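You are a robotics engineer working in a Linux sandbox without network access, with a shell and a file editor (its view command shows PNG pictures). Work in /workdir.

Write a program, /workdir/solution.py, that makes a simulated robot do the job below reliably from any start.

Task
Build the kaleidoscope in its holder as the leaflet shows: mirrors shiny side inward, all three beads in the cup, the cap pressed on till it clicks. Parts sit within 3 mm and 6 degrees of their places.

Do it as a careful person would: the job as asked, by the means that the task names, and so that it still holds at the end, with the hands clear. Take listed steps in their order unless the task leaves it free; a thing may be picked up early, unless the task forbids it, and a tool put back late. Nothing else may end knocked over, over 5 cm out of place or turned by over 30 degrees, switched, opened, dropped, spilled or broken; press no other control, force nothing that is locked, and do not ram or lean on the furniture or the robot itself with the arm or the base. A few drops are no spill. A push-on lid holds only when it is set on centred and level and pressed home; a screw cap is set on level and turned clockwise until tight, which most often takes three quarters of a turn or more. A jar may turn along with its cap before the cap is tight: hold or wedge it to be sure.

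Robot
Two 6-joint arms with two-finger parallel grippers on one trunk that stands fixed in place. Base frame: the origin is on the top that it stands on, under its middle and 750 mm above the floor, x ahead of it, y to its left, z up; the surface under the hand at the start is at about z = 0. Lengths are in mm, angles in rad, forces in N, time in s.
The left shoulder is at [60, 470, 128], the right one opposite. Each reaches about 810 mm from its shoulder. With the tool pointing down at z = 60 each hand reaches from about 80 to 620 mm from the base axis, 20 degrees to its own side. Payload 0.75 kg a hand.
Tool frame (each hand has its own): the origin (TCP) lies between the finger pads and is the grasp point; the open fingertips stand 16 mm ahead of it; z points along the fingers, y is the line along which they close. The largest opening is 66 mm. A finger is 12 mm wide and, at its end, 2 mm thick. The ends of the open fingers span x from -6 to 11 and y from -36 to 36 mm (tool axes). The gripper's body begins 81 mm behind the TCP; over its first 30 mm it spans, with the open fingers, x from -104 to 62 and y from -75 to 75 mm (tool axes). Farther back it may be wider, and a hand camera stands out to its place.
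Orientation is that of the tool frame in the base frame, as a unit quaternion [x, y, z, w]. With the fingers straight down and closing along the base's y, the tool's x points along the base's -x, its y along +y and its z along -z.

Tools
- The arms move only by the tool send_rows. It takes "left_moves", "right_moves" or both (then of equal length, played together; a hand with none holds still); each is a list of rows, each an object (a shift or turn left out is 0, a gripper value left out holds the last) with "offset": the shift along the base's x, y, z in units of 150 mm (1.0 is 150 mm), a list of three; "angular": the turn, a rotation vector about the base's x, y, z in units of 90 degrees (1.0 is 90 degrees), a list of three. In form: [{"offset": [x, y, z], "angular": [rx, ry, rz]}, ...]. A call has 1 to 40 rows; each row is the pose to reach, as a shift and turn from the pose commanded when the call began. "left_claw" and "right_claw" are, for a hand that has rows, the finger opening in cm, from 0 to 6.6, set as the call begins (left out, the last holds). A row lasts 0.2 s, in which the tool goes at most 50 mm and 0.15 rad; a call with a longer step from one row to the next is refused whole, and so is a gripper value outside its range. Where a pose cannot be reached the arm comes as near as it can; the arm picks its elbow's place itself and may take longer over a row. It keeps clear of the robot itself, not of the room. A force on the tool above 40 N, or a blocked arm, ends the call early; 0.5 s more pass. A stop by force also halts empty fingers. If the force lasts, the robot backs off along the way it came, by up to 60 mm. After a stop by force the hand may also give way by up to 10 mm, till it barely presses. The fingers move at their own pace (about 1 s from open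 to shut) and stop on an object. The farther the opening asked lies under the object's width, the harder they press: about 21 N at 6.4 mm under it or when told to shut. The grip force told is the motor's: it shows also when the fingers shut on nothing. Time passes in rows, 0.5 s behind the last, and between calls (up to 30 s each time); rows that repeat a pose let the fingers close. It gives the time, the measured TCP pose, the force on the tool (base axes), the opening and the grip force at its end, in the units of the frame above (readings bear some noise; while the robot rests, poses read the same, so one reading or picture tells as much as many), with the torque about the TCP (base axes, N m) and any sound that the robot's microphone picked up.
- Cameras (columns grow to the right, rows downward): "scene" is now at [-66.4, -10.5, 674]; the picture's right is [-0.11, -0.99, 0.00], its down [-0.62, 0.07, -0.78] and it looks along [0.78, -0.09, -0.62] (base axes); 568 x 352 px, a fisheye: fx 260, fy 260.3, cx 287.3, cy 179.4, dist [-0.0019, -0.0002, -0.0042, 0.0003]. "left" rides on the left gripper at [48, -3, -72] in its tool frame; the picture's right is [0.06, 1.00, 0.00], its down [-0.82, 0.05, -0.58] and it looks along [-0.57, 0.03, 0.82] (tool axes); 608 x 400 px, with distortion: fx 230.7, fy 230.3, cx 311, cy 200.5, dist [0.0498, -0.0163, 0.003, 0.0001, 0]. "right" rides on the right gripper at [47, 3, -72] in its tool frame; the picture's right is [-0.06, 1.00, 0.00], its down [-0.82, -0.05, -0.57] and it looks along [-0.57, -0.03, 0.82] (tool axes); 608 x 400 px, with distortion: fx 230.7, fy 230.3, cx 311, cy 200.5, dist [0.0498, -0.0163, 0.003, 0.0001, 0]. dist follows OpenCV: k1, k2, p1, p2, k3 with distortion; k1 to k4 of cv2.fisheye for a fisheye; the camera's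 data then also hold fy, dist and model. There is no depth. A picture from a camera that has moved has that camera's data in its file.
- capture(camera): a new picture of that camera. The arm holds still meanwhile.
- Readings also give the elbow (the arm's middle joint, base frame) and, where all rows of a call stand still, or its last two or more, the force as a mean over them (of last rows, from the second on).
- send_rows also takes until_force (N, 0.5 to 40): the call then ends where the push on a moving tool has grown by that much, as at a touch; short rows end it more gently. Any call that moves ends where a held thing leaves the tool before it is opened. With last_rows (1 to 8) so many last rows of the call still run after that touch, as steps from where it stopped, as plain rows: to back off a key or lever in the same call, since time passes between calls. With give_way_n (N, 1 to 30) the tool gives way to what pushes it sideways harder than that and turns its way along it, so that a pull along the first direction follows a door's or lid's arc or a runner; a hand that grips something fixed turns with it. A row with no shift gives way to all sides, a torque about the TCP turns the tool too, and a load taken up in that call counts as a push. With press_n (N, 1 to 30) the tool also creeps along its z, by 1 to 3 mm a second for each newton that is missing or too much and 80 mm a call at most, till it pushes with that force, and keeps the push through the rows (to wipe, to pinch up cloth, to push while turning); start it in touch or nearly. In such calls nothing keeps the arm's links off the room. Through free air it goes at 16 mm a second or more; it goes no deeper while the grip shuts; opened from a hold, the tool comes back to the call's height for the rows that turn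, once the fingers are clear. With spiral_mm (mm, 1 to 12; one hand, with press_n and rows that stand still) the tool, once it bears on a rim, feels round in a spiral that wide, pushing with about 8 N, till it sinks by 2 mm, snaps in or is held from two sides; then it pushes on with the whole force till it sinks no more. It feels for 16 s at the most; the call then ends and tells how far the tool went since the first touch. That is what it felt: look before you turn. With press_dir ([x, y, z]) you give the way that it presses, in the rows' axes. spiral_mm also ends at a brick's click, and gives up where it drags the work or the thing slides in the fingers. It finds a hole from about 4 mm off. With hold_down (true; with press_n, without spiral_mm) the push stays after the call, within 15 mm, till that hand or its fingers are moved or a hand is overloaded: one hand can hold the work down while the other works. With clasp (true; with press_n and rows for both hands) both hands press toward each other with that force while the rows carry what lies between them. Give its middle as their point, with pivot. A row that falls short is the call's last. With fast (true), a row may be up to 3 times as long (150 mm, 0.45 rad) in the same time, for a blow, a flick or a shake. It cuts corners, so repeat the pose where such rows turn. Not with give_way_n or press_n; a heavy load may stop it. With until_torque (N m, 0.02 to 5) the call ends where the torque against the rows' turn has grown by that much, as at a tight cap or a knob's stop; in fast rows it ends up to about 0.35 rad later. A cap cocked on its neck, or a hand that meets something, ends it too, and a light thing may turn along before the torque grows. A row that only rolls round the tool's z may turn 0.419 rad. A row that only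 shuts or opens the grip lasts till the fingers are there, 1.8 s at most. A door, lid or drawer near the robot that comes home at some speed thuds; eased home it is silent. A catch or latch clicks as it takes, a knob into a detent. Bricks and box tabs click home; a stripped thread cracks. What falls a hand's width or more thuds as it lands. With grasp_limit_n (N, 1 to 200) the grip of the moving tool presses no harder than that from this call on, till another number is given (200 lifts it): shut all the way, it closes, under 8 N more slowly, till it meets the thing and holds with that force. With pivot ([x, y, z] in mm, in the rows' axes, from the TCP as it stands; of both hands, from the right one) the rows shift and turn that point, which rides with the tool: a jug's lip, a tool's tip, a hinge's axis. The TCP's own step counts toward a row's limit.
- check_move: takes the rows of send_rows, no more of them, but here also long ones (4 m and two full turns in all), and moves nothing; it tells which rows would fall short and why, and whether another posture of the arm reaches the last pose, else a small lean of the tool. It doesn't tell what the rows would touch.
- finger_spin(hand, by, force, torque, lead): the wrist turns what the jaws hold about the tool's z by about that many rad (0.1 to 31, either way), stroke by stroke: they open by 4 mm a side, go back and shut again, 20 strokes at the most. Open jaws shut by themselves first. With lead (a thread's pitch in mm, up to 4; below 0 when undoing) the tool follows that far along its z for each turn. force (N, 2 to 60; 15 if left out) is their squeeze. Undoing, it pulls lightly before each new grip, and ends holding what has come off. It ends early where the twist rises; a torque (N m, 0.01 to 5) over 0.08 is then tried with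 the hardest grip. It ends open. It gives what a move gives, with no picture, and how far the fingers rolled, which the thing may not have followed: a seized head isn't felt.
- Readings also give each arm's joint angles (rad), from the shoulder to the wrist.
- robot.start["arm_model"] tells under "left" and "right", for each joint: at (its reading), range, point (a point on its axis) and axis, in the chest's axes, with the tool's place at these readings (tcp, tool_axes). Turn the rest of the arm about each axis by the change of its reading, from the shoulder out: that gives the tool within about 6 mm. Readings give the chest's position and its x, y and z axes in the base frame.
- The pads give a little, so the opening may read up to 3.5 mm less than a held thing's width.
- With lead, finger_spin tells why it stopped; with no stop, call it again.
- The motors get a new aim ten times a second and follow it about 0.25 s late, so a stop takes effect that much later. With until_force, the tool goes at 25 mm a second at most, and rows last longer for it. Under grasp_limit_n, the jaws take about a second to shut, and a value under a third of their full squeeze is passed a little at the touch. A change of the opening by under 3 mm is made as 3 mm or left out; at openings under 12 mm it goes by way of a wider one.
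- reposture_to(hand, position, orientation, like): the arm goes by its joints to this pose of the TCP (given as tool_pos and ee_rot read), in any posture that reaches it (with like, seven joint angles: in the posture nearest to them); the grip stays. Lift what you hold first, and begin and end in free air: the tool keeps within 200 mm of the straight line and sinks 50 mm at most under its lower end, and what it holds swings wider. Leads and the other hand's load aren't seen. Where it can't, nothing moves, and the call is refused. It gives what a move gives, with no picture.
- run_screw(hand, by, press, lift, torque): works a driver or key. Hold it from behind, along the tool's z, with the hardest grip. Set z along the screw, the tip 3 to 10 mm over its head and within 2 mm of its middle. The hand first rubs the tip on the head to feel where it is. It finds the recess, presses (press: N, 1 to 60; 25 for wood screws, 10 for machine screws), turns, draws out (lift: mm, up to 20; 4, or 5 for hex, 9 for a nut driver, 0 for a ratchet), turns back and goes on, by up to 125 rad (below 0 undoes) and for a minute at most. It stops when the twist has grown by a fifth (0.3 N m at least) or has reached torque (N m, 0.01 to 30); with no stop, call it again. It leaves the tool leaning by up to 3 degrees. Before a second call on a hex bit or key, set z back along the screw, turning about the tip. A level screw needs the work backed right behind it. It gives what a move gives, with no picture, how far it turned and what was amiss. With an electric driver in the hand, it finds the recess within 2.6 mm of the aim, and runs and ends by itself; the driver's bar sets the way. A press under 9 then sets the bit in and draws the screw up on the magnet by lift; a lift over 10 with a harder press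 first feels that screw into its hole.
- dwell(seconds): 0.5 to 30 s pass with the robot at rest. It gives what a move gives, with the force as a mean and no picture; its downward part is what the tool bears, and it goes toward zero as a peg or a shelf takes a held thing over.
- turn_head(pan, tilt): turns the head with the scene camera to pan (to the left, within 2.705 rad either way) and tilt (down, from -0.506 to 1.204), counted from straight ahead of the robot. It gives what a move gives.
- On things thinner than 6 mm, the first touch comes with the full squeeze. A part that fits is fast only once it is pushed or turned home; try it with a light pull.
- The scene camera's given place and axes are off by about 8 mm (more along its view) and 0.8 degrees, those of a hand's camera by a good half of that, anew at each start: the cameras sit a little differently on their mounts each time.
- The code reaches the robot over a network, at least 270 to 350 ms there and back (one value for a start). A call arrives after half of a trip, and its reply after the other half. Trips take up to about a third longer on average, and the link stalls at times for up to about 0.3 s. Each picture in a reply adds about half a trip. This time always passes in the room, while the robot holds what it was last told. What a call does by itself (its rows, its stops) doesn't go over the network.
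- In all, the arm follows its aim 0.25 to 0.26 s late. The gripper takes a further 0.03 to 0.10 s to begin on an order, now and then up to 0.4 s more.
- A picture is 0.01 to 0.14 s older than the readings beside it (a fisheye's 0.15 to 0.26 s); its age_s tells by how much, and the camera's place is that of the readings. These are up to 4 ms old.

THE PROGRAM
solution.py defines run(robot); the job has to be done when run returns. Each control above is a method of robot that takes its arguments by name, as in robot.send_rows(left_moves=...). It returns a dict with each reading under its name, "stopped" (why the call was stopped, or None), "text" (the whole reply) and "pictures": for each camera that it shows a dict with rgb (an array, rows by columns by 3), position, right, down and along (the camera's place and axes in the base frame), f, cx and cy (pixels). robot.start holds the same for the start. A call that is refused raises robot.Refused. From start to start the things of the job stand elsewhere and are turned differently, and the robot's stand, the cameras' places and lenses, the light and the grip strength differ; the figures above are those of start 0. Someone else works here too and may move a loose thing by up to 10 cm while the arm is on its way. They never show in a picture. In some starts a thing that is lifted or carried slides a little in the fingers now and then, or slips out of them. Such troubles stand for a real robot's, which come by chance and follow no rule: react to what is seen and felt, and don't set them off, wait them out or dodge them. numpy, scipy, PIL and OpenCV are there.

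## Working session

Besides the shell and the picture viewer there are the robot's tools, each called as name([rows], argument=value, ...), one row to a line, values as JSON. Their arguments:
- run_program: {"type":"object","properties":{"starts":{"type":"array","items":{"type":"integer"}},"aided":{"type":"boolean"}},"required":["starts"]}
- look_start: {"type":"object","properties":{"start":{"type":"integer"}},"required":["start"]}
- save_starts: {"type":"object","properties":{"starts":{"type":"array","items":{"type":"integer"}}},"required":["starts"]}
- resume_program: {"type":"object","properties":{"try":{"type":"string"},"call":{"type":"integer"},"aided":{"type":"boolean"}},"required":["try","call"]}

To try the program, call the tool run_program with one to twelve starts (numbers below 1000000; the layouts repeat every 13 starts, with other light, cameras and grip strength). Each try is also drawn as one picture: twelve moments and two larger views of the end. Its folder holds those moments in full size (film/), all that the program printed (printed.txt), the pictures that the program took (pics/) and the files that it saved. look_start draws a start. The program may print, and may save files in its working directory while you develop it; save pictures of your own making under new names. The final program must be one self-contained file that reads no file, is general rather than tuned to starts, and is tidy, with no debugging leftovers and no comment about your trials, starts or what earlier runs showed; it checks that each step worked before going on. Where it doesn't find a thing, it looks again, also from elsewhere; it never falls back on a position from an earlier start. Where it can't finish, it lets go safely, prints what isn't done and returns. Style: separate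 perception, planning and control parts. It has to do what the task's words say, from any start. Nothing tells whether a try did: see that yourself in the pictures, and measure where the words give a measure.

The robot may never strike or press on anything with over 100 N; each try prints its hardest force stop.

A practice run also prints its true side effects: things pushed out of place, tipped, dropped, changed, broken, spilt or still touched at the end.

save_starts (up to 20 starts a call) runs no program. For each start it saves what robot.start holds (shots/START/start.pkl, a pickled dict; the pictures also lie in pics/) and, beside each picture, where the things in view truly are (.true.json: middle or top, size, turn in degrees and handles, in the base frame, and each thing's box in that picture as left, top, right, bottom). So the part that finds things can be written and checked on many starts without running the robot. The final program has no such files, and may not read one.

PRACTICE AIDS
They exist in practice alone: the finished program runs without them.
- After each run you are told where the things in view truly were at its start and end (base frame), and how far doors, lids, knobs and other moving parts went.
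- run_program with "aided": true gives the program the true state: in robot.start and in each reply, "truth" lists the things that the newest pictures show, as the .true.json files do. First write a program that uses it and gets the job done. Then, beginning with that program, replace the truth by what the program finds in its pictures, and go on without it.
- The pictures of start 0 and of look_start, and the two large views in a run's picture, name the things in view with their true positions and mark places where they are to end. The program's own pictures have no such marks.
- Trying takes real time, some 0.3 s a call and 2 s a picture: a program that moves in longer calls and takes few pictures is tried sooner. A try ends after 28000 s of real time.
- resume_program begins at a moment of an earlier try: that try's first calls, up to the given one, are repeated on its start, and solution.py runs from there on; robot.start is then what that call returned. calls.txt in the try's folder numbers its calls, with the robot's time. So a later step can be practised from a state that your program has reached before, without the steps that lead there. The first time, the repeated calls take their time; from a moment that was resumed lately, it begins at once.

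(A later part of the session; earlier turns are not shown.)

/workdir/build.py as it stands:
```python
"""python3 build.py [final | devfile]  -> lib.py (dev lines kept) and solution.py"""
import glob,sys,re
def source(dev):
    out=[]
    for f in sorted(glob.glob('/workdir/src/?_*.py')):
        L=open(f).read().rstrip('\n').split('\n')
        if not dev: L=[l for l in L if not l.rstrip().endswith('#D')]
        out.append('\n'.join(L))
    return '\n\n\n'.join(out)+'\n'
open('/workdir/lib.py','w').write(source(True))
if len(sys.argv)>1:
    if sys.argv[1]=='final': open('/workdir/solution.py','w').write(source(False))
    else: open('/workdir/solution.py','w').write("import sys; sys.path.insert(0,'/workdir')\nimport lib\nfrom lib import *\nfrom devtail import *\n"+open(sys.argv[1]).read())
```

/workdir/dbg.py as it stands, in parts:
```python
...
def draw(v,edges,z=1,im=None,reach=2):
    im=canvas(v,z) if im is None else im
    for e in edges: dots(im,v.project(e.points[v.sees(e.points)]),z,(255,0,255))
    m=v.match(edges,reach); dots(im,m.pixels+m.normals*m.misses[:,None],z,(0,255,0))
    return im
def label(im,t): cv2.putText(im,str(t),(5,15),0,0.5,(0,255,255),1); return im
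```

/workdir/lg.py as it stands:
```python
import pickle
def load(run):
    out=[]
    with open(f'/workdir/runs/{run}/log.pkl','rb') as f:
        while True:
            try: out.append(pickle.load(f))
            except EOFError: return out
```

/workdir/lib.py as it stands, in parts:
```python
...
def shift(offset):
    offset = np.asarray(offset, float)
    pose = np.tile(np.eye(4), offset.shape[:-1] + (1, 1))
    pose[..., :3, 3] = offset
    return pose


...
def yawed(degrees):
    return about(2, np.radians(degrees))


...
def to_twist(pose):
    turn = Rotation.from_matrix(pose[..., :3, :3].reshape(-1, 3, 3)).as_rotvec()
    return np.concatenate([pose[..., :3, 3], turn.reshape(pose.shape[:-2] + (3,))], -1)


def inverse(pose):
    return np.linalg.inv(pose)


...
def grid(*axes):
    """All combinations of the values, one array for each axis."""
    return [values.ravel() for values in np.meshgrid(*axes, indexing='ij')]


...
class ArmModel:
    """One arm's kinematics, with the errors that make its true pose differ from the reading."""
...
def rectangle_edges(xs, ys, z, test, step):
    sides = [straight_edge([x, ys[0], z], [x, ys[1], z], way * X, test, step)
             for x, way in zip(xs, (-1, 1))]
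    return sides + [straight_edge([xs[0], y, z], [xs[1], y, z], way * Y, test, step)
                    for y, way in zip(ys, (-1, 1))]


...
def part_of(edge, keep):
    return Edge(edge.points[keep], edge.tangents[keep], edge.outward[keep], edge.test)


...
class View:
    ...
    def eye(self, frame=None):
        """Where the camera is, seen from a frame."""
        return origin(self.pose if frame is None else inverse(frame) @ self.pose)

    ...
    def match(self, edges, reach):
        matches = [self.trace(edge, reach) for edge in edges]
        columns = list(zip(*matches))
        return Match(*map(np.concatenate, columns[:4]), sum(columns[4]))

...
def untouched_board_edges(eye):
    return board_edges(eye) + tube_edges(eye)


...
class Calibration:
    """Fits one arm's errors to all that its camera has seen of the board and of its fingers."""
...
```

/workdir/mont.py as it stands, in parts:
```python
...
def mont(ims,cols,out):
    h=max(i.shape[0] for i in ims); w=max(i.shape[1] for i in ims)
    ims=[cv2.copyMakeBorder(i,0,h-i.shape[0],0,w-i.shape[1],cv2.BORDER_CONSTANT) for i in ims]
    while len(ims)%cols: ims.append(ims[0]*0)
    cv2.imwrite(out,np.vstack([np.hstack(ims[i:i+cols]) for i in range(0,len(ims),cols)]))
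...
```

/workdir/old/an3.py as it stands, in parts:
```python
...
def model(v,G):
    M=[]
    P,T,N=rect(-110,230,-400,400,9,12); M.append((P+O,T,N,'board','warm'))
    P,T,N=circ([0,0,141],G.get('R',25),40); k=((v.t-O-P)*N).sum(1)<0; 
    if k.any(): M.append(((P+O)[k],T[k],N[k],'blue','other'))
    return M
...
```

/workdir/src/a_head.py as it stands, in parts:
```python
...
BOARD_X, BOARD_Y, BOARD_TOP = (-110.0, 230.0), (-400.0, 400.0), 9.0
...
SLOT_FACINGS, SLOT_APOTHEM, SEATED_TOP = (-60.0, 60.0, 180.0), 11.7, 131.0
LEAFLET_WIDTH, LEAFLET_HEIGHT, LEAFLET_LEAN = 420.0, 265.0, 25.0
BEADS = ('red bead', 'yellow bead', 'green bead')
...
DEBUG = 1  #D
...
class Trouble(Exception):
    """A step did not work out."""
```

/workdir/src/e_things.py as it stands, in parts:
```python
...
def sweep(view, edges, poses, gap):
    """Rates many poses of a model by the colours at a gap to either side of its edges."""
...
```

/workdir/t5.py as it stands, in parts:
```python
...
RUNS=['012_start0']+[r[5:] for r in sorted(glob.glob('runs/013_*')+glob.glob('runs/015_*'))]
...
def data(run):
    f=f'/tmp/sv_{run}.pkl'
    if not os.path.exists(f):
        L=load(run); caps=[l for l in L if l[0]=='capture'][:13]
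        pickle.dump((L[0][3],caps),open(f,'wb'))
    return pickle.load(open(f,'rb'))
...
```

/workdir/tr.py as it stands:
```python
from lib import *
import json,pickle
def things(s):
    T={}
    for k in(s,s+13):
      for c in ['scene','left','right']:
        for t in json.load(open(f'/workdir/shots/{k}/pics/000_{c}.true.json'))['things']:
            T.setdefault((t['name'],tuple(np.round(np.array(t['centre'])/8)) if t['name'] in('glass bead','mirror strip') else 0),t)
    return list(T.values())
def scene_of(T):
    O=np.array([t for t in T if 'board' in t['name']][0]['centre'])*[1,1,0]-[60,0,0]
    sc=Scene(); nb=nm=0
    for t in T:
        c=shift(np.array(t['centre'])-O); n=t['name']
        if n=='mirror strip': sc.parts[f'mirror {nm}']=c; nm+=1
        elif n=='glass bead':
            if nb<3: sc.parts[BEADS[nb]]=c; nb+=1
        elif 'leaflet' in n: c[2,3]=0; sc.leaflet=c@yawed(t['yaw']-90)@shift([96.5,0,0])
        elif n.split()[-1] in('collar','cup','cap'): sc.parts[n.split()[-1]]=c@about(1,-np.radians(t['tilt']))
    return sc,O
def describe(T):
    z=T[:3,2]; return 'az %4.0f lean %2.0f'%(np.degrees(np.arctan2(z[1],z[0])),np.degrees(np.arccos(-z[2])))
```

```bash
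cd /workdir; cat dev2.py dev3.py t5.py dbg.py show.py caps.py mont.py; ls runs; ls shots
```

```text
import json
def scene_of(T,sc,O):
    nb=0
    for t in T:
        c=shift(np.array(t['centre'])-O); n=t['name']
        if n=='mirror strip':
            if c[2,3]<70 and abs(c[1,3])>100: sc.parts['mirror %d'%round((-c[1,3]-170)/60)]=c
        elif n=='glass bead':
            if not any(np.linalg.norm(origin(c)-origin(sc.parts[b]))<8 for b in BEADS if b in sc.parts) and c[2,3]<50:
                free=[b for b in BEADS if b not in sc.parts and b not in sc.built]
                if free: sc.parts[free[0]]=c
        elif 'leaflet' in n: c[2,3]=0; sc.leaflet=c@yawed(t['yaw']-90)@shift([96.5,0,0])
        elif n.split()[-1] in('collar','cup','cap') and n.split()[-1] not in sc.built: sc.parts[n.split()[-1]]=c@about(1,-np.radians(t['tilt']))
PARK=np.array([0.25,-0.15,-0.05,0,1.6,0])
class J:
    def __init__(s,robot):
        s.r=robot; s.arms={h:Arm(robot,h) for h in SIDES}; s.sc=Scene(); s.models=[a.model for a in s.arms.values()]
    def other(s,a): return s.arms['left' if a.side=='right' else 'right']
    def space(s,a,without=()):
        o=s.other(a); return Space(a.model,s.sc.obstacles(without),a.opening,a.load,arm_balls(o.model,o.joints,o.opening,o.load))
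    def go(s,a,q,without=(),**k):
        if q.shape==(4,4): q=a.model.solve(q)
        path=s.space(a,without).route(a.joints,q)
        if path is None: raise Trouble('no route')
        a.travel(path,**k); pass
    def parkq(s,a): return PARK*[-SIDES[a.side],1,1,1,1,1]
    def look(s,a,tag,fingers=False):
        s.r.tag=tag; s.r.extra=lambda:dict(models=pickle.dumps(s.models),load=a.load and tuple(a.load),O=s.O,opening=a.opening); return a.look(fingers)
    def tell(s,word):
        for t in s.r.truth:
            if word in t['name']: print('   truth',t['name'],np.array(t['centre'])-s.O,t['yaw'],t['tilt'])
    def survey(s):
        for a in s.arms.values():
            a.travel(np.array([a.joints,s.parkq(a)])); a.fix_aim()
        s.r.turn_head(pan=0.0,tilt=0.9); s.r.tag='scene'; s.r.capture(camera='scene')
        s.O=np.array([t for t in s.r.truth if 'tube' in t['name']][0]['centre'])*[1,1,0]
        for m in s.models: m.base=shift(-s.O)@m.shoulder
        scene_of(s.r.truth,s.sc,s.O)
        for a in s.arms.values():
            w=SIDES[a.side]; s.look(a,'park',True)
            for (x,y),d,hd,dip,rolls in(((60,260),330,-w*20,70,(0,)),((60,110),330,-w*50,60,(0,)),((70,90),300,-w*40,88,(160,-160)),((-50,170),280,180,80,(160,-160)),((60,230),230,-w*30,45,(0,))):
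                q=plan_view(s.space(a),np.array([x,w*y,BOARD_TOP]),[d],toward(hd,dip),rolls)
                s.go(a,q); s.look(a,'survey',True); scene_of(s.r.truth,s.sc,s.O)
            s.go(a,s.parkq(a))
    def pick(s,name,p):
        a=s.arms[p.side]; print('PICK',name,p.side,round(p.score,1),'call',s.r.n)
        if np.abs(s.other(a).joints-s.parkq(s.other(a))).max()>0.1: s.go(s.other(a),s.parkq(s.other(a)))
        a.set_opening(p.opening)
        s.go(a,ready_pose(name,p.tool)); s.look(a,'ready '+name)
        a.settle(ready_pose(name,p.tool),PAD,1.5)
        a.glide(ready_pose(name,p.tool),ready_pose(name,p.tool,.45),PAD); s.look(a,'half '+name)
        a.settle(ready_pose(name,p.tool,.45),PAD,1)
        a.glide(ready_pose(name,p.tool,.45),p.tool,PAD,8); a.settle(p.tool,PAD,1,3,1.0); s.look(a,'open '+name)
        a.set_opening(0); print('  width',a.opening); s.look(a,'shut '+name)
        a.load=Load(name,inverse(a.tool)@s.sc.parts.pop(name))
        t=a.tool; a.glide(t,raised(t,LIFT),PAD,lag=30); s.look(a,'lifted '+name); s.tell(kind_of(name).split()[-1]); print('  believed',origin(a.tool@a.load.pose))
        return a
    def put(s,a,facing=None,spot=(0,0)):
        name,held=a.load; sc,way=plan_placement(a.model,s.sc,name,held,facing,spot); T=tools_for(name,way,held); word=kind_of(name).split()[-1]
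        pt=place(held,np.array([[0,0,-height_of(name)/2]]))[0]
        s.go(a,T[0]); s.look(a,'hover '+name); a.settle(T[0],pt); s.look(a,'hover '+name); s.tell(word); print('  believed',origin(a.tool@held))
        o=s.other(a)
        if facing is not None:
            back=yawed(facing)[:3,0]
            q=plan_view(s.space(o),np.array([0,0,175.]),[150,190],lambda w:1.2*np.minimum(np.abs(w@back),.7)+0.2*(w@back>0)-2*np.abs(w[:,2]+.45))
        else: q=plan_view(s.space(o),np.array([0,0,160.]),[170,210],lambda w:-2*np.abs(w[:,2]+.45))
        s.go(o,q); s.look(o,'watch '+name)
        try:
            ok=a.glide(T[0],T[1],pt,8) and a.glide(T[1],T[2],pt,10); print('  down',ok,a.miss(T[2],pt),a.force)
        except Stopped as e: print(e)
        s.look(o,'watch down '+name); s.look(a,'down '+name); s.tell(word)
        a.set_opening(a.opening+10); a.load=None; s.sc.built[name]=way[2]; s.look(o,'watch free '+name); s.tell(word)
        t=a.tool; a.glide(t,backed_off(t,45) if name!='collar' else backed_off(t,70),PAD,20,lag=30); s.look(a,'after '+name)
        print([l for h in a.heard for l in h.split('\n') if 'sound' in l or 'heard' in l or 'click' in l or 'thud' in l]); a.heard.clear()
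        return o
    def inspect(s,o,tag):
        a=s.other(o); s.go(a,s.parkq(a))
        s.go(o,plan_view(s.space(o),np.array([0,0,s.sc.top()]),[125,150],lambda w:-10*np.hypot(w[:,0],w[:,1]))); s.look(o,tag)
def run(robot):
    j=J(Tap(robot)); j.survey()
import json
def scene_of(T,sc,O):
    nb=0
    for t in T:
        c=shift(np.array(t['centre'])-O); n=t['name']
        if n=='mirror strip':
            if c[2,3]<70 and abs(c[1,3])>100: sc.parts['mirror %d'%round((-c[1,3]-170)/60)]=c
        elif n=='glass bead':
            if not any(np.linalg.norm(origin(c)-origin(sc.parts[b]))<8 for b in BEADS if b in sc.parts) and c[2,3]<50:
                free=[b for b in BEADS if b not in sc.parts and b not in sc.built]
                if free: sc.parts[free[0]]=c
        elif 'leaflet' in n: c[2,3]=0; sc.leaflet=c@yawed(t['yaw']-90)@shift([96.5,0,0])
        elif n.split()[-1] in('collar','cup','cap') and n.split()[-1] not in sc.built: sc.parts[n.split()[-1]]=c@about(1,-np.radians(t['tilt']))
PARK=np.array([0.25,-0.15,-0.05,0,1.6,0])
class J:
    def __init__(s,robot):
        s.r=robot; s.arms={h:Arm(robot,h) for h in SIDES}; s.sc=Scene(); s.models=[a.model for a in s.arms.values()]
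    def other(s,a): return s.arms['left' if a.side=='right' else 'right']
    def space(s,a,without=()):
        o=s.other(a); return Space(a.model,s.sc.obstacles(without),a.opening,a.load,arm_balls(o.model,o.joints,o.opening,o.load))
    def go(s,a,q,without=(),**k):
        if q.shape==(4,4): q=a.model.solve(q)
        path=s.space(a,without).route(a.joints,q)
        if path is None: raise Trouble('no route')
        a.travel(path,**k); print('  go',len(path),(a.miss(a.model.tool(q),PAD)*[1,1,1,57,57,57]).round(1))
    def parkq(s,a): return PARK*[-SIDES[a.side],1,1,1,1,1]
    def look(s,a,tag,fingers=False):
        s.r.tag=tag; s.r.extra=lambda:dict(models=pickle.dumps(s.models),load=a.load and tuple(a.load),O=s.O,opening=a.opening); return a.look(fingers)
    def tell(s,word):
        for t in s.r.truth:
            if word in t['name']: print('   truth',t['name'],np.array(t['centre'])-s.O,t['yaw'],t['tilt'])
    def survey(s):
        for a in s.arms.values():
            a.travel(np.array([a.joints,s.parkq(a)])); a.fix_aim()
        s.r.turn_head(pan=0.0,tilt=0.9); s.r.tag='scene'; s.r.capture(camera='scene')
        s.O=np.array([t for t in s.r.truth if 'tube' in t['name']][0]['centre'])*[1,1,0]
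        for m in s.models: m.base=shift(-s.O)@m.shoulder
        scene_of(s.r.truth,s.sc,s.O)
        for a in s.arms.values():
            w=SIDES[a.side]; s.look(a,'park',True)
            for (x,y),d,hd,dip,rolls in(((60,260),330,-w*20,70,(0,)),((60,110),330,-w*50,60,(0,)),((70,90),300,-w*40,88,(160,-160)),((-50,170),280,180,80,(160,-160)),((60,230),230,-w*30,45,(0,))):
                q=plan_view(s.space(a),np.array([x,w*y,BOARD_TOP]),[d],toward(hd,dip),rolls)
                s.go(a,q); s.look(a,'survey',True); scene_of(s.r.truth,s.sc,s.O)
            s.go(a,s.parkq(a))
    def pick(s,name,p):
        a=s.arms[p.side]; print('PICK',name,p.side,round(p.score,1),'call',s.r.n)
        if np.abs(s.other(a).joints-s.parkq(s.other(a))).max()>0.1: s.go(s.other(a),s.parkq(s.other(a)))
        a.set_opening(p.opening)
        s.go(a,ready_pose(name,p.tool)); s.look(a,'ready '+name)
        a.settle(ready_pose(name,p.tool),PAD,1.5)
        a.glide(ready_pose(name,p.tool),ready_pose(name,p.tool,.45),PAD); s.look(a,'half '+name)
        a.settle(ready_pose(name,p.tool,.45),PAD,1)
        a.glide(ready_pose(name,p.tool,.45),p.tool,PAD,8); a.settle(p.tool,PAD,1,3,1.0); s.look(a,'open '+name)
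        a.set_opening(0); print('  width',a.opening); s.look(a,'shut '+name)
        a.load=Load(name,inverse(a.tool)@s.sc.parts.pop(name))
        t=a.tool; a.glide(t,raised(t,LIFT),PAD,lag=30); s.look(a,'lifted '+name); s.tell(kind_of(name).split()[-1]); print('  believed',origin(a.tool@a.load.pose))
        return a
    def put(s,a,facing=None,spot=(0,0)):
        name,held=a.load; sc,way=plan_placement(a.model,s.sc,name,held,facing,spot); T=tools_for(name,way,held); word=kind_of(name).split()[-1]
        pt=place(held,np.array([[0,0,-height_of(name)/2]]))[0]
        s.go(a,T[0]); s.look(a,'hover '+name); a.settle(T[0],pt); s.look(a,'hover '+name); s.tell(word); print('  believed',origin(a.tool@held))
        o=s.other(a)
        if facing is not None:
            back=yawed(facing)[:3,0]
            q=plan_view(s.space(o),np.array([0,0,175.]),[150,190],lambda w:1.2*np.minimum(np.abs(w@back),.7)+0.2*(w@back>0)-2*np.abs(w[:,2]+.45))
        else: q=plan_view(s.space(o),np.array([0,0,160.]),[170,210],lambda w:-2*np.abs(w[:,2]+.45))
        s.go(o,q); s.look(o,'watch '+name)
        try:
            ok=a.glide(T[0],T[1],pt,8) and a.glide(T[1],T[2],pt,10); print('  down',ok,a.miss(T[2],pt),a.force)
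        except Stopped as e: print(e)
        s.look(o,'watch down '+name); s.look(a,'down '+name); s.tell(word)
        a.set_opening(a.opening+10); a.load=None; s.sc.built[name]=way[2]; s.look(o,'watch free '+name); s.tell(word)
        t=a.tool; a.glide(t,backed_off(t,45) if name!='collar' else backed_off(t,70),PAD,20,lag=30); s.look(a,'after '+name)
        print([l for h in a.heard for l in h.split('\n') if 'sound' in l or 'heard' in l or 'click' in l or 'thud' in l]); a.heard.clear()
        return o
    def inspect(s,o,tag):
        a=s.other(o); s.go(a,s.parkq(a))
        s.go(o,plan_view(s.space(o),np.array([0,0,s.sc.top()]),[125,150],lambda w:-10*np.hypot(w[:,0],w[:,1]))); s.look(o,tag)

def part1(robot):
    j=J(Tap(robot)); j.survey()
    for n in('cup','cap'):
        o=j.put(j.pick(n,plan_round_pick(j.models,j.sc,n)))
    return j,o
def run(robot):
    j,o=part1(robot); a=j.other(o)
    a.set_opening(0)
    hs,ls=grid(np.arange(-120,121,4),np.arange(0,50,2))
    T=shift([0,0,173.5])@pointing(hs,ls)@shift(-FINGER_CORNER)
    sp=Space(a.model,j.sc.obstacles(tube=False),0)
    sc=rate(sp,raised(T,20),T,raised(T,-8))-ls/40; t=T[sc.argmax()]; print('press',hs[sc.argmax()],ls[sc.argmax()])
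    j.go(a,raised(t,20)); a.settle(raised(t,20),FINGER_CORNER,1.0,3); a.step_to(raised(t,4),FINGER_CORNER); a.settle(raised(t,4),FINGER_CORNER,1.0,2); a.step_to(raised(t,-1),FINGER_CORNER)
    print('call',j.r.n)
    base=a.aim.copy(); Jm=jacobian(a.joints,FINGER_CORNER)[:3]/1000
    dq=Jm.T@np.array([0,0,-1.])/a.STIFFNESS; print(dq*30, Jm@dq*30e3)
    for F in range(4,41,4):
        try: a.send(np.array([base+dq*(F-2),base+dq*F,base+dq*F]))
        except Stopped as e: print(e); break
        print(F,place(a.tool,FINGER_CORNER[None]),a.force,[l for l in a.heard[-1].split('\n') if not l.startswith(('left_','right_','chest','head','clock'))])
        j.look(o,'press'); j.tell('cap'); j.tell('tube')
    a.send(np.linspace(a.aim,base,5)); j.look(o,'pressed'); j.tell('cap'); j.tell('cup')
    a.step_to(raised(t,20),FINGER_CORNER); j.look(o,'pressed'); j.tell('cap'); j.tell('cup')
import glob,time,lib
from lib import *
from lg import load
from dbg import *
np.set_printoptions(precision=1,suppress=True,linewidth=170)
RUNS=['012_start0']+[r[5:] for r in sorted(glob.glob('runs/013_*')+glob.glob('runs/015_*'))]
import pickle,os
def data(run):
    f=f'/tmp/sv_{run}.pkl'
    if not os.path.exists(f):
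        L=load(run); caps=[l for l in L if l[0]=='capture'][:13]
        pickle.dump((L[0][3],caps),open(f,'wb'))
    return pickle.load(open(f,'rb'))
if __name__=='__main__':
  for run in RUNS:
    start,caps=data(run); O=caps[1][5]['O']; t=time.time()
    board,sv=find_board(caps[0][3]['pictures']['scene']); print(run,origin(board)-O,'%.1fs'%(time.time()-t))
    out={'board':board,'scene':sv}
    for side in SIDES:
        m=ArmModel(start,side); m.base=inverse(board)@m.shoulder; c=Calibration(m)
        shots=[Shot(l[3]['pictures'][side],l[5]['opening']) for l in caps if l[2]['camera']==side]
        t=time.time()
        try: out[side]=c.survey(shots); out[side+'c']=c
        except Trouble as e: print(e)
    print('%.1fs'%(time.time()-t))
    lib.Sighting=Calibration.Sighting
    pickle.dump(out,open(f'/tmp/cal_{run}.pkl','wb'))
import cv2,numpy as np
from mont import mont
def canvas(v,z=1,gain=None):
    rgb=v.rgb if gain is None else (v.rgb/v.grey*gain)
    return cv2.resize(np.ascontiguousarray(rgb.clip(0,255).astype(np.uint8)[...,::-1]),None,fx=z,fy=z,interpolation=cv2.INTER_CUBIC)
def dots(im,px,z,col,r=1):
    for p in px:
        if np.all(np.abs(p)<5000): cv2.circle(im,(int((p[0]+.5)*z),int((p[1]+.5)*z)),r,col,-1)
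def draw(v,edges,z=1,im=None,reach=2):
    im=canvas(v,z) if im is None else im
    for e in edges: dots(im,v.project(e.points[v.sees(e.points)]),z,(255,0,255))
    m=v.match(edges,reach); dots(im,m.pixels+m.normals*m.misses[:,None],z,(0,255,0))
    return im
def label(im,t): cv2.putText(im,str(t),(5,15),0,0.5,(0,255,255),1); return im
import sys,cv2,numpy as np
from lg import load
from mont import mont
def show(run,ns,out='v/a.png',cols=3):
    L={l[1]:l for l in load(run) if l[0]=='capture'}
    ims=[]
    for n in ns:
        l=L[n]; im=np.ascontiguousarray(l[3]['pictures'][l[2]['camera']]['rgb'][...,::-1]); cv2.putText(im,f'{n} {l[4]}',(5,15),0,0.5,(0,255,255),1); ims.append(im)
    mont(ims,cols,out)
if __name__=='__main__': show(sys.argv[1],[int(a) for a in sys.argv[3:]],f'v/{sys.argv[2]}.png')
import sys
from lg import load
print(' | '.join(f"{l[1]} {l[2]['camera'][0]} {l[4]}" for l in load(sys.argv[1]) if l[0]=='capture'))
import cv2,numpy as np,glob,sys
def mont(ims,cols,out):
    h=max(i.shape[0] for i in ims); w=max(i.shape[1] for i in ims)
    ims=[cv2.copyMakeBorder(i,0,h-i.shape[0],0,w-i.shape[1],cv2.BORDER_CONSTANT) for i in ims]
    while len(ims)%cols: ims.append(ims[0]*0)
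    cv2.imwrite(out,np.vstack([np.hstack(ims[i:i+cols]) for i in range(0,len(ims),cols)]))
if __name__=='__main__':
    fs=[f for f in sorted(glob.glob(sys.argv[1]+'/pics/*.png')) if '/000_' not in f]
    a=int(sys.argv[2]) if len(sys.argv)>2 else 0; b=int(sys.argv[3]) if len(sys.argv)>3 else a+12
    ims=[]
    for f in fs[a:b]:
        im=cv2.imread(f); cv2.putText(im,f.split('/')[-1],(5,15),0,0.5,(0,255,255),1); ims.append(im)
    print(len(fs)); mont(ims,3,'/workdir/v/a.png')
002_start1
003_start0
004_start0
005_start0
005_start5
006_start1
007_start1
009_start0
010_start0
011_start0
012_start0
013_start14
013_start16
013_start17
013_start19
013_start20
013_start21
013_start23
013_start24
014_start17
014_start20
014_start21
014_start24
015_start15
015_start18
015_start22
015_start25
015_start26
015_start27
015_start28
015_start29
015_start30
015_start31
015_start32
015_start33
0
1
10
11
12
13
14
15
16
17
18
19
2
20
21
22
23
24
25
3
4
5
6
7
8
9
```

```bash
cd /workdir; python3 build.py; python3 caps.py 012_start0; ls /tmp/cal_* /tmp/sv_* | head -50; cat > t6.py <<'E'
from t5 import *
ims=[]
for run in ['012_start0','013_start16','013_start20','015_start33','015_start27','013_start23']:
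    start,caps=data(run)
    ims.append(label(np.ascontiguousarray(caps[0][3]['pictures']['scene']['rgb'][...,::-1]),run))
mont(ims,3,'v/a.png')
E
python3 t6.py
```

```text
6 s scene | 7 l park | 9 l survey | 11 l survey | 13 l survey | 15 l survey | 17 l survey | 19 r park | 21 r survey | 23 r survey | 25 r survey | 27 r survey | 29 r survey | 34 r ready mirror 0 | 38 r half mirror 0 | 43 r open mirror 0 | 46 r shut mirror 0 | 50 r lifted mirror 0 | 52 r hover mirror 0 | 55 r hover mirror 0 | 57 l watch mirror 0 | 72 l watch down mirror 0 | 73 r down mirror 0 | 76 l watch free mirror 0 | 80 r after mirror 0 | 83 l inside | 88 r ready mirror 1 | 92 r half mirror 1 | 98 r open mirror 1 | 101 r shut mirror 1 | 105 r lifted mirror 1 | 107 r hover mirror 1 | 109 r hover mirror 1 | 111 l watch mirror 1 | 126 l watch down mirror 1 | 127 r down mirror 1 | 130 l watch free mirror 1 | 134 r after mirror 1 | 137 l inside | 142 r ready mirror 2 | 146 r half mirror 2 | 152 r open mirror 2 | 155 r shut mirror 2 | 159 r lifted mirror 2 | 162 r hover mirror 2 | 169 r hover mirror 2 | 171 l watch mirror 2 | 186 l watch down mirror 2 | 187 r down mirror 2 | 190 l watch free mirror 2 | 194 r after mirror 2 | 197 l inside | 202 r ready collar | 206 r half collar | 217 r open collar | 220 r shut collar | 224 r lifted collar | 226 r hover collar | 233 r hover collar | 235 l watch collar | 247 l watch down collar | 248 r down collar | 251 l watch free collar | 256 r after collar | 261 l ready cup | 266 l half cup | 271 l open cup | 274 l shut cup | 278 l lifted cup | 280 l hover cup | 287 l hover cup | 289 r watch cup | 294 r watch down cup | 295 l down cup | 298 r watch free cup | 302 l after cup | 306 r inside | 311 l ready red bead | 317 l half red bead | 324 l open red bead | 327 l shut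 red bead | 331 l lifted red bead | 333 l hover red bead | 340 l hover red bead | 342 r watch red bead | 346 r watch down red bead | 347 l down red bead | 350 r watch free red bead | 354 l after red bead | 359 l ready yellow bead | 364 l half yellow bead | 369 l open yellow bead | 372 l shut yellow bead | 376 l lifted yellow bead | 378 l hover yellow bead | 385 l hover yellow bead | 387 r watch yellow bead | 392 r watch down yellow bead | 393 l down yellow bead | 396 r watch free yellow bead | 400 l after yellow bead | 405 l ready green bead | 410 l half green bead | 415 l open green bead | 418 l shut green bead | 422 l lifted green bead | 424 l hover green bead | 431 l hover green bead | 433 r watch green bead | 438 r watch down green bead | 439 l down green bead | 442 r watch free green bead | 446 l after green bead | 450 r inside | 455 l ready cap | 459 l half cap | 465 l open cap | 468 l shut cap | 472 l lifted cap | 474 l hover cap | 481 l hover cap | 483 r watch cap | 492 r watch down cap | 493 l down cap | 496 r watch free cap | 500 l after cap | 504 r inside
/tmp/cal_012_start0.pkl
/tmp/cal_013_start14.pkl
/tmp/cal_013_start16.pkl
/tmp/cal_013_start17.pkl
/tmp/cal_013_start19.pkl
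/tmp/cal_013_start20.pkl
/tmp/cal_013_start21.pkl
/tmp/cal_013_start23.pkl
/tmp/cal_013_start24.pkl
/tmp/cal_015_start15.pkl
/tmp/cal_015_start18.pkl
/tmp/cal_015_start22.pkl
/tmp/cal_015_start25.pkl
/tmp/cal_015_start26.pkl
/tmp/cal_015_start27.pkl
/tmp/cal_015_start28.pkl
/tmp/cal_015_start29.pkl
/tmp/cal_015_start30.pkl
/tmp/cal_015_start31.pkl
/tmp/cal_015_start32.pkl
/tmp/cal_015_start33.pkl
/tmp/sv_012_start0.pkl
/tmp/sv_013_start14.pkl
/tmp/sv_013_start16.pkl
/tmp/sv_013_start17.pkl
/tmp/sv_013_start19.pkl
/tmp/sv_013_start20.pkl
/tmp/sv_013_start21.pkl
/tmp/sv_013_start23.pkl
/tmp/sv_013_start24.pkl
/tmp/sv_015_start15.pkl
/tmp/sv_015_start18.pkl
/tmp/sv_015_start22.pkl
/tmp/sv_015_start25.pkl
/tmp/sv_015_start26.pkl
/tmp/sv_015_start27.pkl
/tmp/sv_015_start28.pkl
/tmp/sv_015_start29.pkl
/tmp/sv_015_start30.pkl
/tmp/sv_015_start31.pkl
/tmp/sv_015_start32.pkl
/tmp/sv_015_start33.pkl
```

View /workdir/v/a.png

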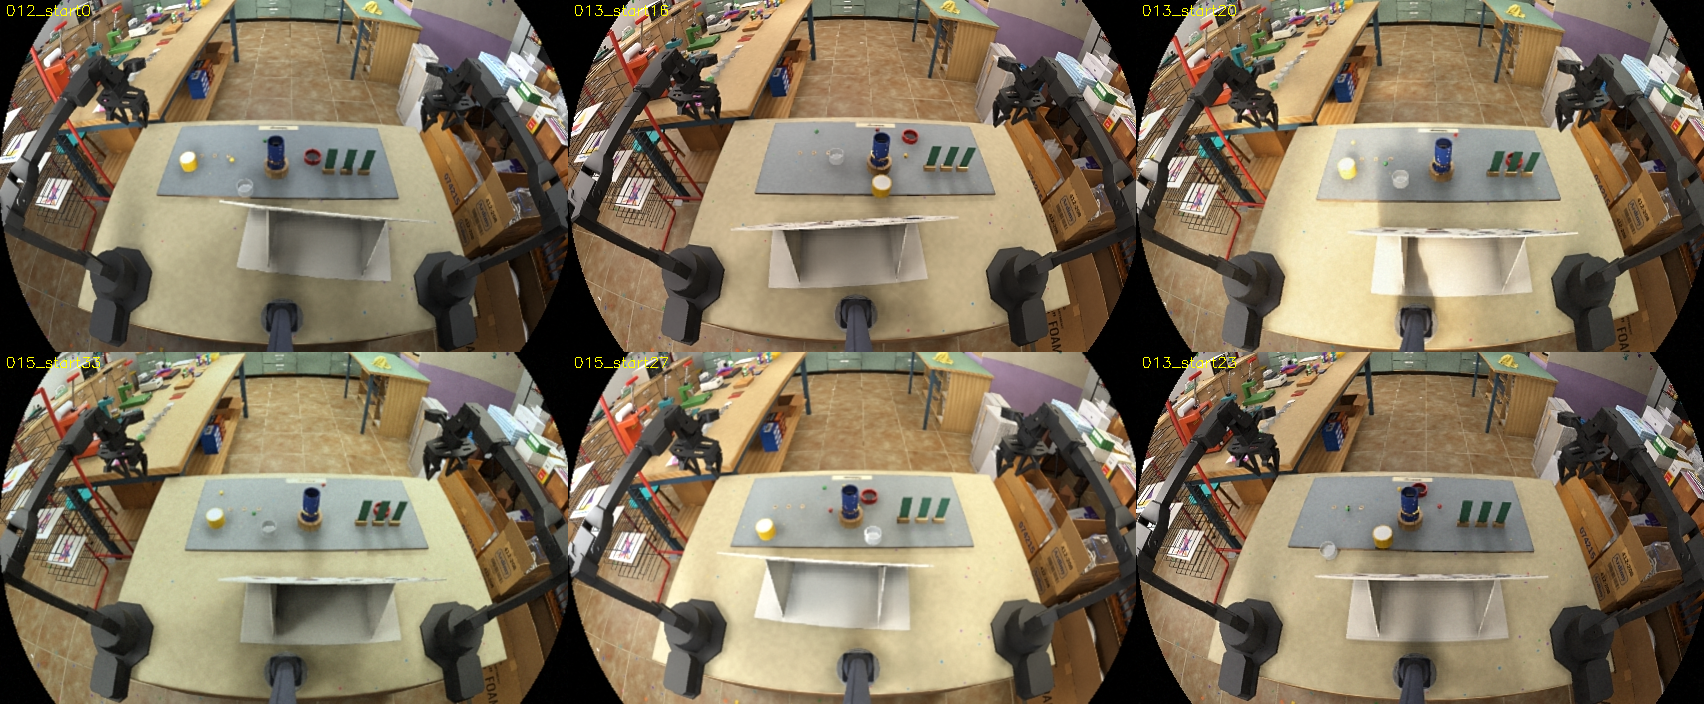

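```bash
cd /workdir; cat >> src/e_things.py <<'E'


def find_leaflet(view):
    """The middle of the leaflet's lower edge, from the white plate on which it stands."""
    plate = rectangle_edges((-LEAFLET_DEPTH, 0), (-LEAFLET_WIDTH / 2, LEAFLET_WIDTH / 2), 1, cooler_inside, 25)
    outline = [plate[0], *(part_of(edge, edge.points[:, 0] < -25) for edge in plate[2:])]
    leaflet = shift([BOARD_X[0] - 70, 0, 0])
    for spans, step in (((80, 260, 12), 8), ((10, 10, 3), 2)):
        x, y, yaw = grid(*[np.arange(-span, span + 0.1, stride)
                           for span, stride in zip(spans, (step, step, step / 4))])
        poses = leaflet @ shift(np.column_stack([x, y, 0 * x])) @ yawed(yaw)
        ratings = sweep(view, outline, poses, step + 3)
        leaflet = poses[ratings.argmax()]
    if DEBUG > 1: print('leaflet', ratings.max())  #D
    if ratings.max() < 0.25:
        raise Trouble('the leaflet is not in sight')
    return leaflet
E
sed -i 's/^LEAFLET_WIDTH, LEAFLET_HEIGHT, LEAFLET_LEAN = 420.0, 265.0, 25.0/LEAFLET_WIDTH, LEAFLET_DEPTH, LEAFLET_HEIGHT, LEAFLET_LEAN = 420.0, 193.0, 265.0, 25.0/' src/a_head.py
python3 build.py; cat > t6.py <<'E'
from t5 import *
import tr
lib.DEBUG=2; lib.Sighting=Calibration.Sighting
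for run in RUNS:
    start,caps=data(run); C=pickle.load(open(f'/tmp/cal_{run}.pkl','rb')); O=caps[1][5]['O']
    T=[t for t in caps[0][3]['truth'] if 'leaflet' in t['name']][0]
    c=shift((np.array(T['centre'])-O)*[1,1,0])@yawed(T['yaw']-90)@shift([96.5,0,0])
    t=time.time(); l=find_leaflet(C['scene']); print(run,to_twist(inverse(c)@l)*[1,1,1,57,57,57],'%.1f'%(time.time()-t))
E
python3 t6.py
```

```text
leaflet 0.6897456
012_start0 [ 1. -2.  0.  0.  0. -0.] 0.3
leaflet 0.7188414
013_start14 [-2.6 -0.1  0.   0.   0.  -0.5] 0.2Traceback (most recent call last):
  File "/workdir/t6.py", line 6, in <module>
    T=[t for t in caps[0][3]['truth'] if 'leaflet' in t['name']][0]
      ~~~~~~~~~~~~~~~~~~~~~~~~~~~~~~~~~~~~~~~~~~~~~~~~~~~~~~~~~~^^^
IndexError: list index out of range
```

```bash
cd /workdir; cat > t6.py <<'E'
from t5 import *
import tr
lib.DEBUG=1; lib.Sighting=Calibration.Sighting
for run in RUNS:
    start,caps=data(run); C=pickle.load(open(f'/tmp/cal_{run}.pkl','rb')); O=caps[1][5]['O']
    s=int(run.split('start')[1])%13
    sc,O2=tr.scene_of(tr.things(s)); c=sc.leaflet
    t=time.time(); l=find_leaflet(C['scene']); print(run,to_twist(inverse(c)@l)*[1,1,1,57,57,57] if c is not None else None,'%.1f'%(time.time()-t))
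E
python3 t6.py
```

```text
012_start0 [ 1. -2.  0.  0.  0. -0.] 0.2
013_start14 [-2.6 -0.1  0.   0.   0.  -0.5] 0.1
013_start16 [-4.2  0.7  0.   0.   0.  -0. ] 0.1
013_start17 [-0.6 -0.7  0.   0.   0.  -0. ] 0.1
013_start19 [-4.5 -1.   0.   0.   0.  -0.5] 0.1
013_start20 [-3.2 -1.6  0.   0.   0.  -0. ] 0.1
013_start21 [-3.4  0.9  0.   0.   0.   0.5] 0.1
013_start23 [-2.5 -0.6  0.   0.   0.  -0. ] 0.1
013_start24 [ 4.6 -0.   0.   0.   0.   0. ] 0.1
015_start15 [-3.3 -0.   0.   0.   0.  -0.5] 0.1
015_start18 [-2.4 -0.8  0.   0.   0.  -0. ] 0.1
015_start22 [-2.5  0.9  0.   0.   0.   0. ] 0.1
015_start25 [-4.7  0.4  0.   0.   0.   0. ] 0.1
015_start26 [-3.  -2.   0.   0.   0.  -0.5] 0.1
015_start27 [-2.6  1.9  0.   0.   0.  -0.5] 0.2
015_start28 [-3.3 -0.   0.   0.   0.  -0. ] 0.2
015_start29 [-4.2  0.7  0.   0.   0.  -0. ] 0.2
015_start30 [-2.6 -0.7  0.   0.   0.  -0. ] 0.1
015_start31 [-2.4  0.1  0.   0.   0.  -0. ] 0.1
015_start32 [-2.5  1.   0.   0.   0.   0. ] 0.2
015_start33 [6.7 0.6 0.  0.  0.  1. ] 0.2
```

```bash
cd /workdir; cat > t6.py <<'E'
from t5 import *
import tr
lib.DEBUG=1; lib.Sighting=Calibration.Sighting
ims=[]
for run,side in (('013_start16','right'),('015_start33','left')):
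    C=pickle.load(open(f'/tmp/cal_{run}.pkl','rb'))
    print((C[side+'c'].model.errors/ArmModel.SPREAD).round(1))
    for v in C[side]:
        e=untouched_board_edges(v.eye()); m=v.match(e,2)
        ims.append(label(draw(v,e),'%s %.2f'%(run,(np.abs(m.misses)<1).sum()/(m.expected+1))))
mont(ims,3,'v/a.png')
E
python3 t6.py
```

```text
[ 0.2 -0.1  1.4 -1.3  1.6 -0.4 -0.3  0.5 -0.9  0.3 -1.  -0.6  0.  -0.1 -0.7 -0.2  0.9  0.  -1.4  0.3  0.9 -0.7 -0.6  0.1 -0.3 -0.3 -1.1]
[-0.   0.8  0.7  0.   0.5  0.4  0.3 -0.7 -0.8 -1.3 -0.3  1.1  0.  -0.1  0.5 -0.  -0.8  0.   0.4  0.1  0.2  0.1  0.1  0.3  0.3 -2.5  0.4]
```

View /workdir/v/a.png

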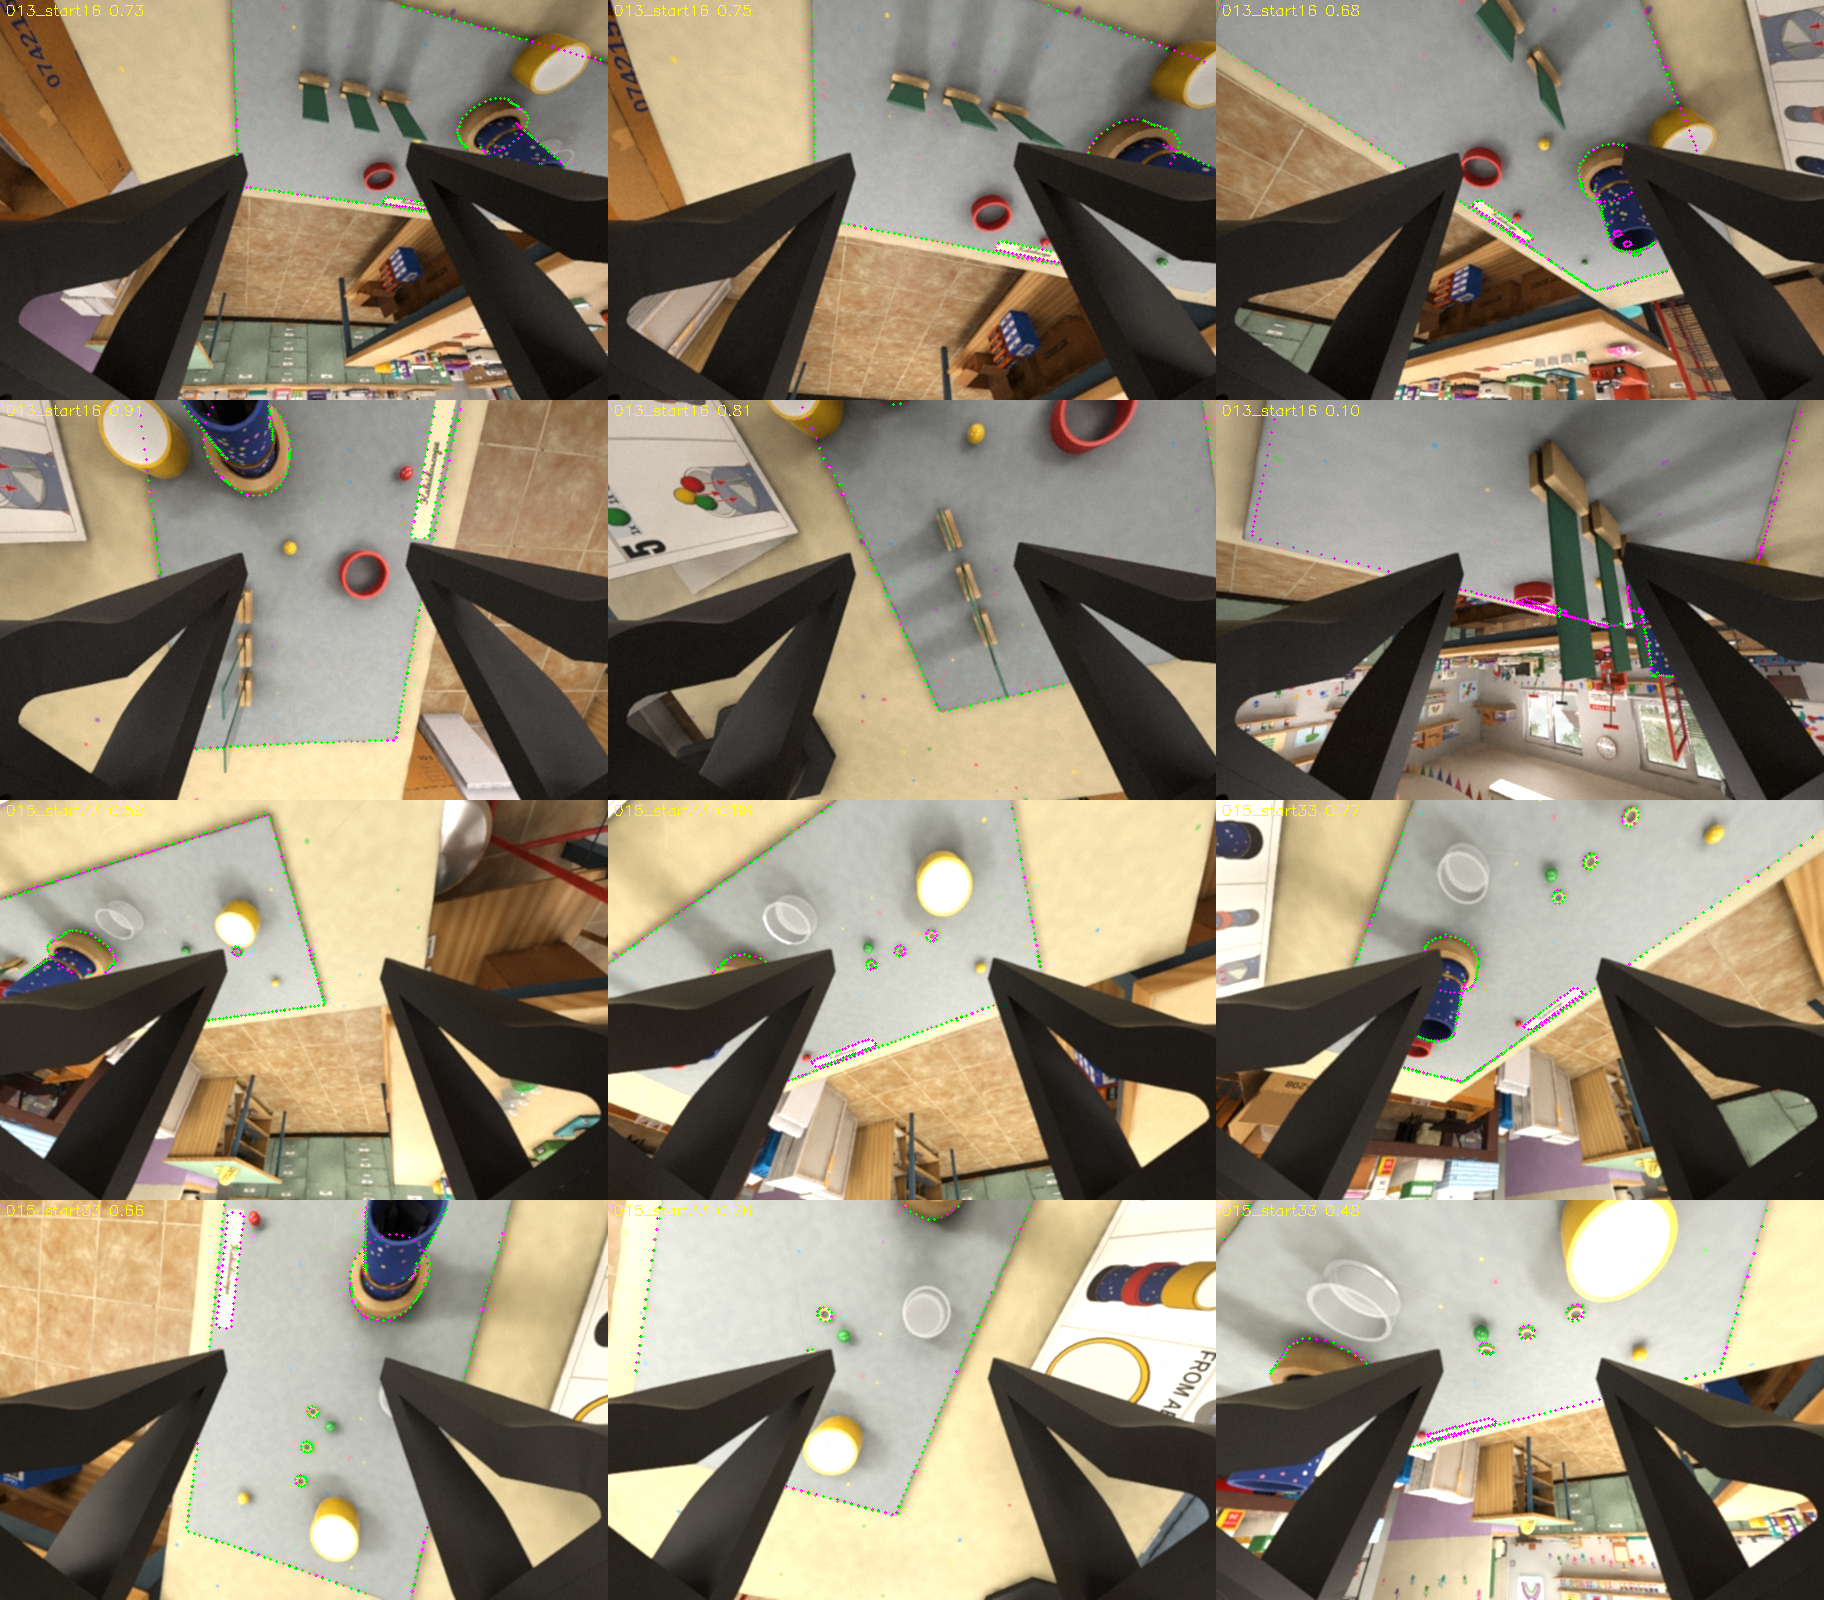

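```bash
cd /workdir; python3 show.py 012_start0 a 202 206 224 233 235 256 261 266 278 287 289 302
```

```text
(no output)
```

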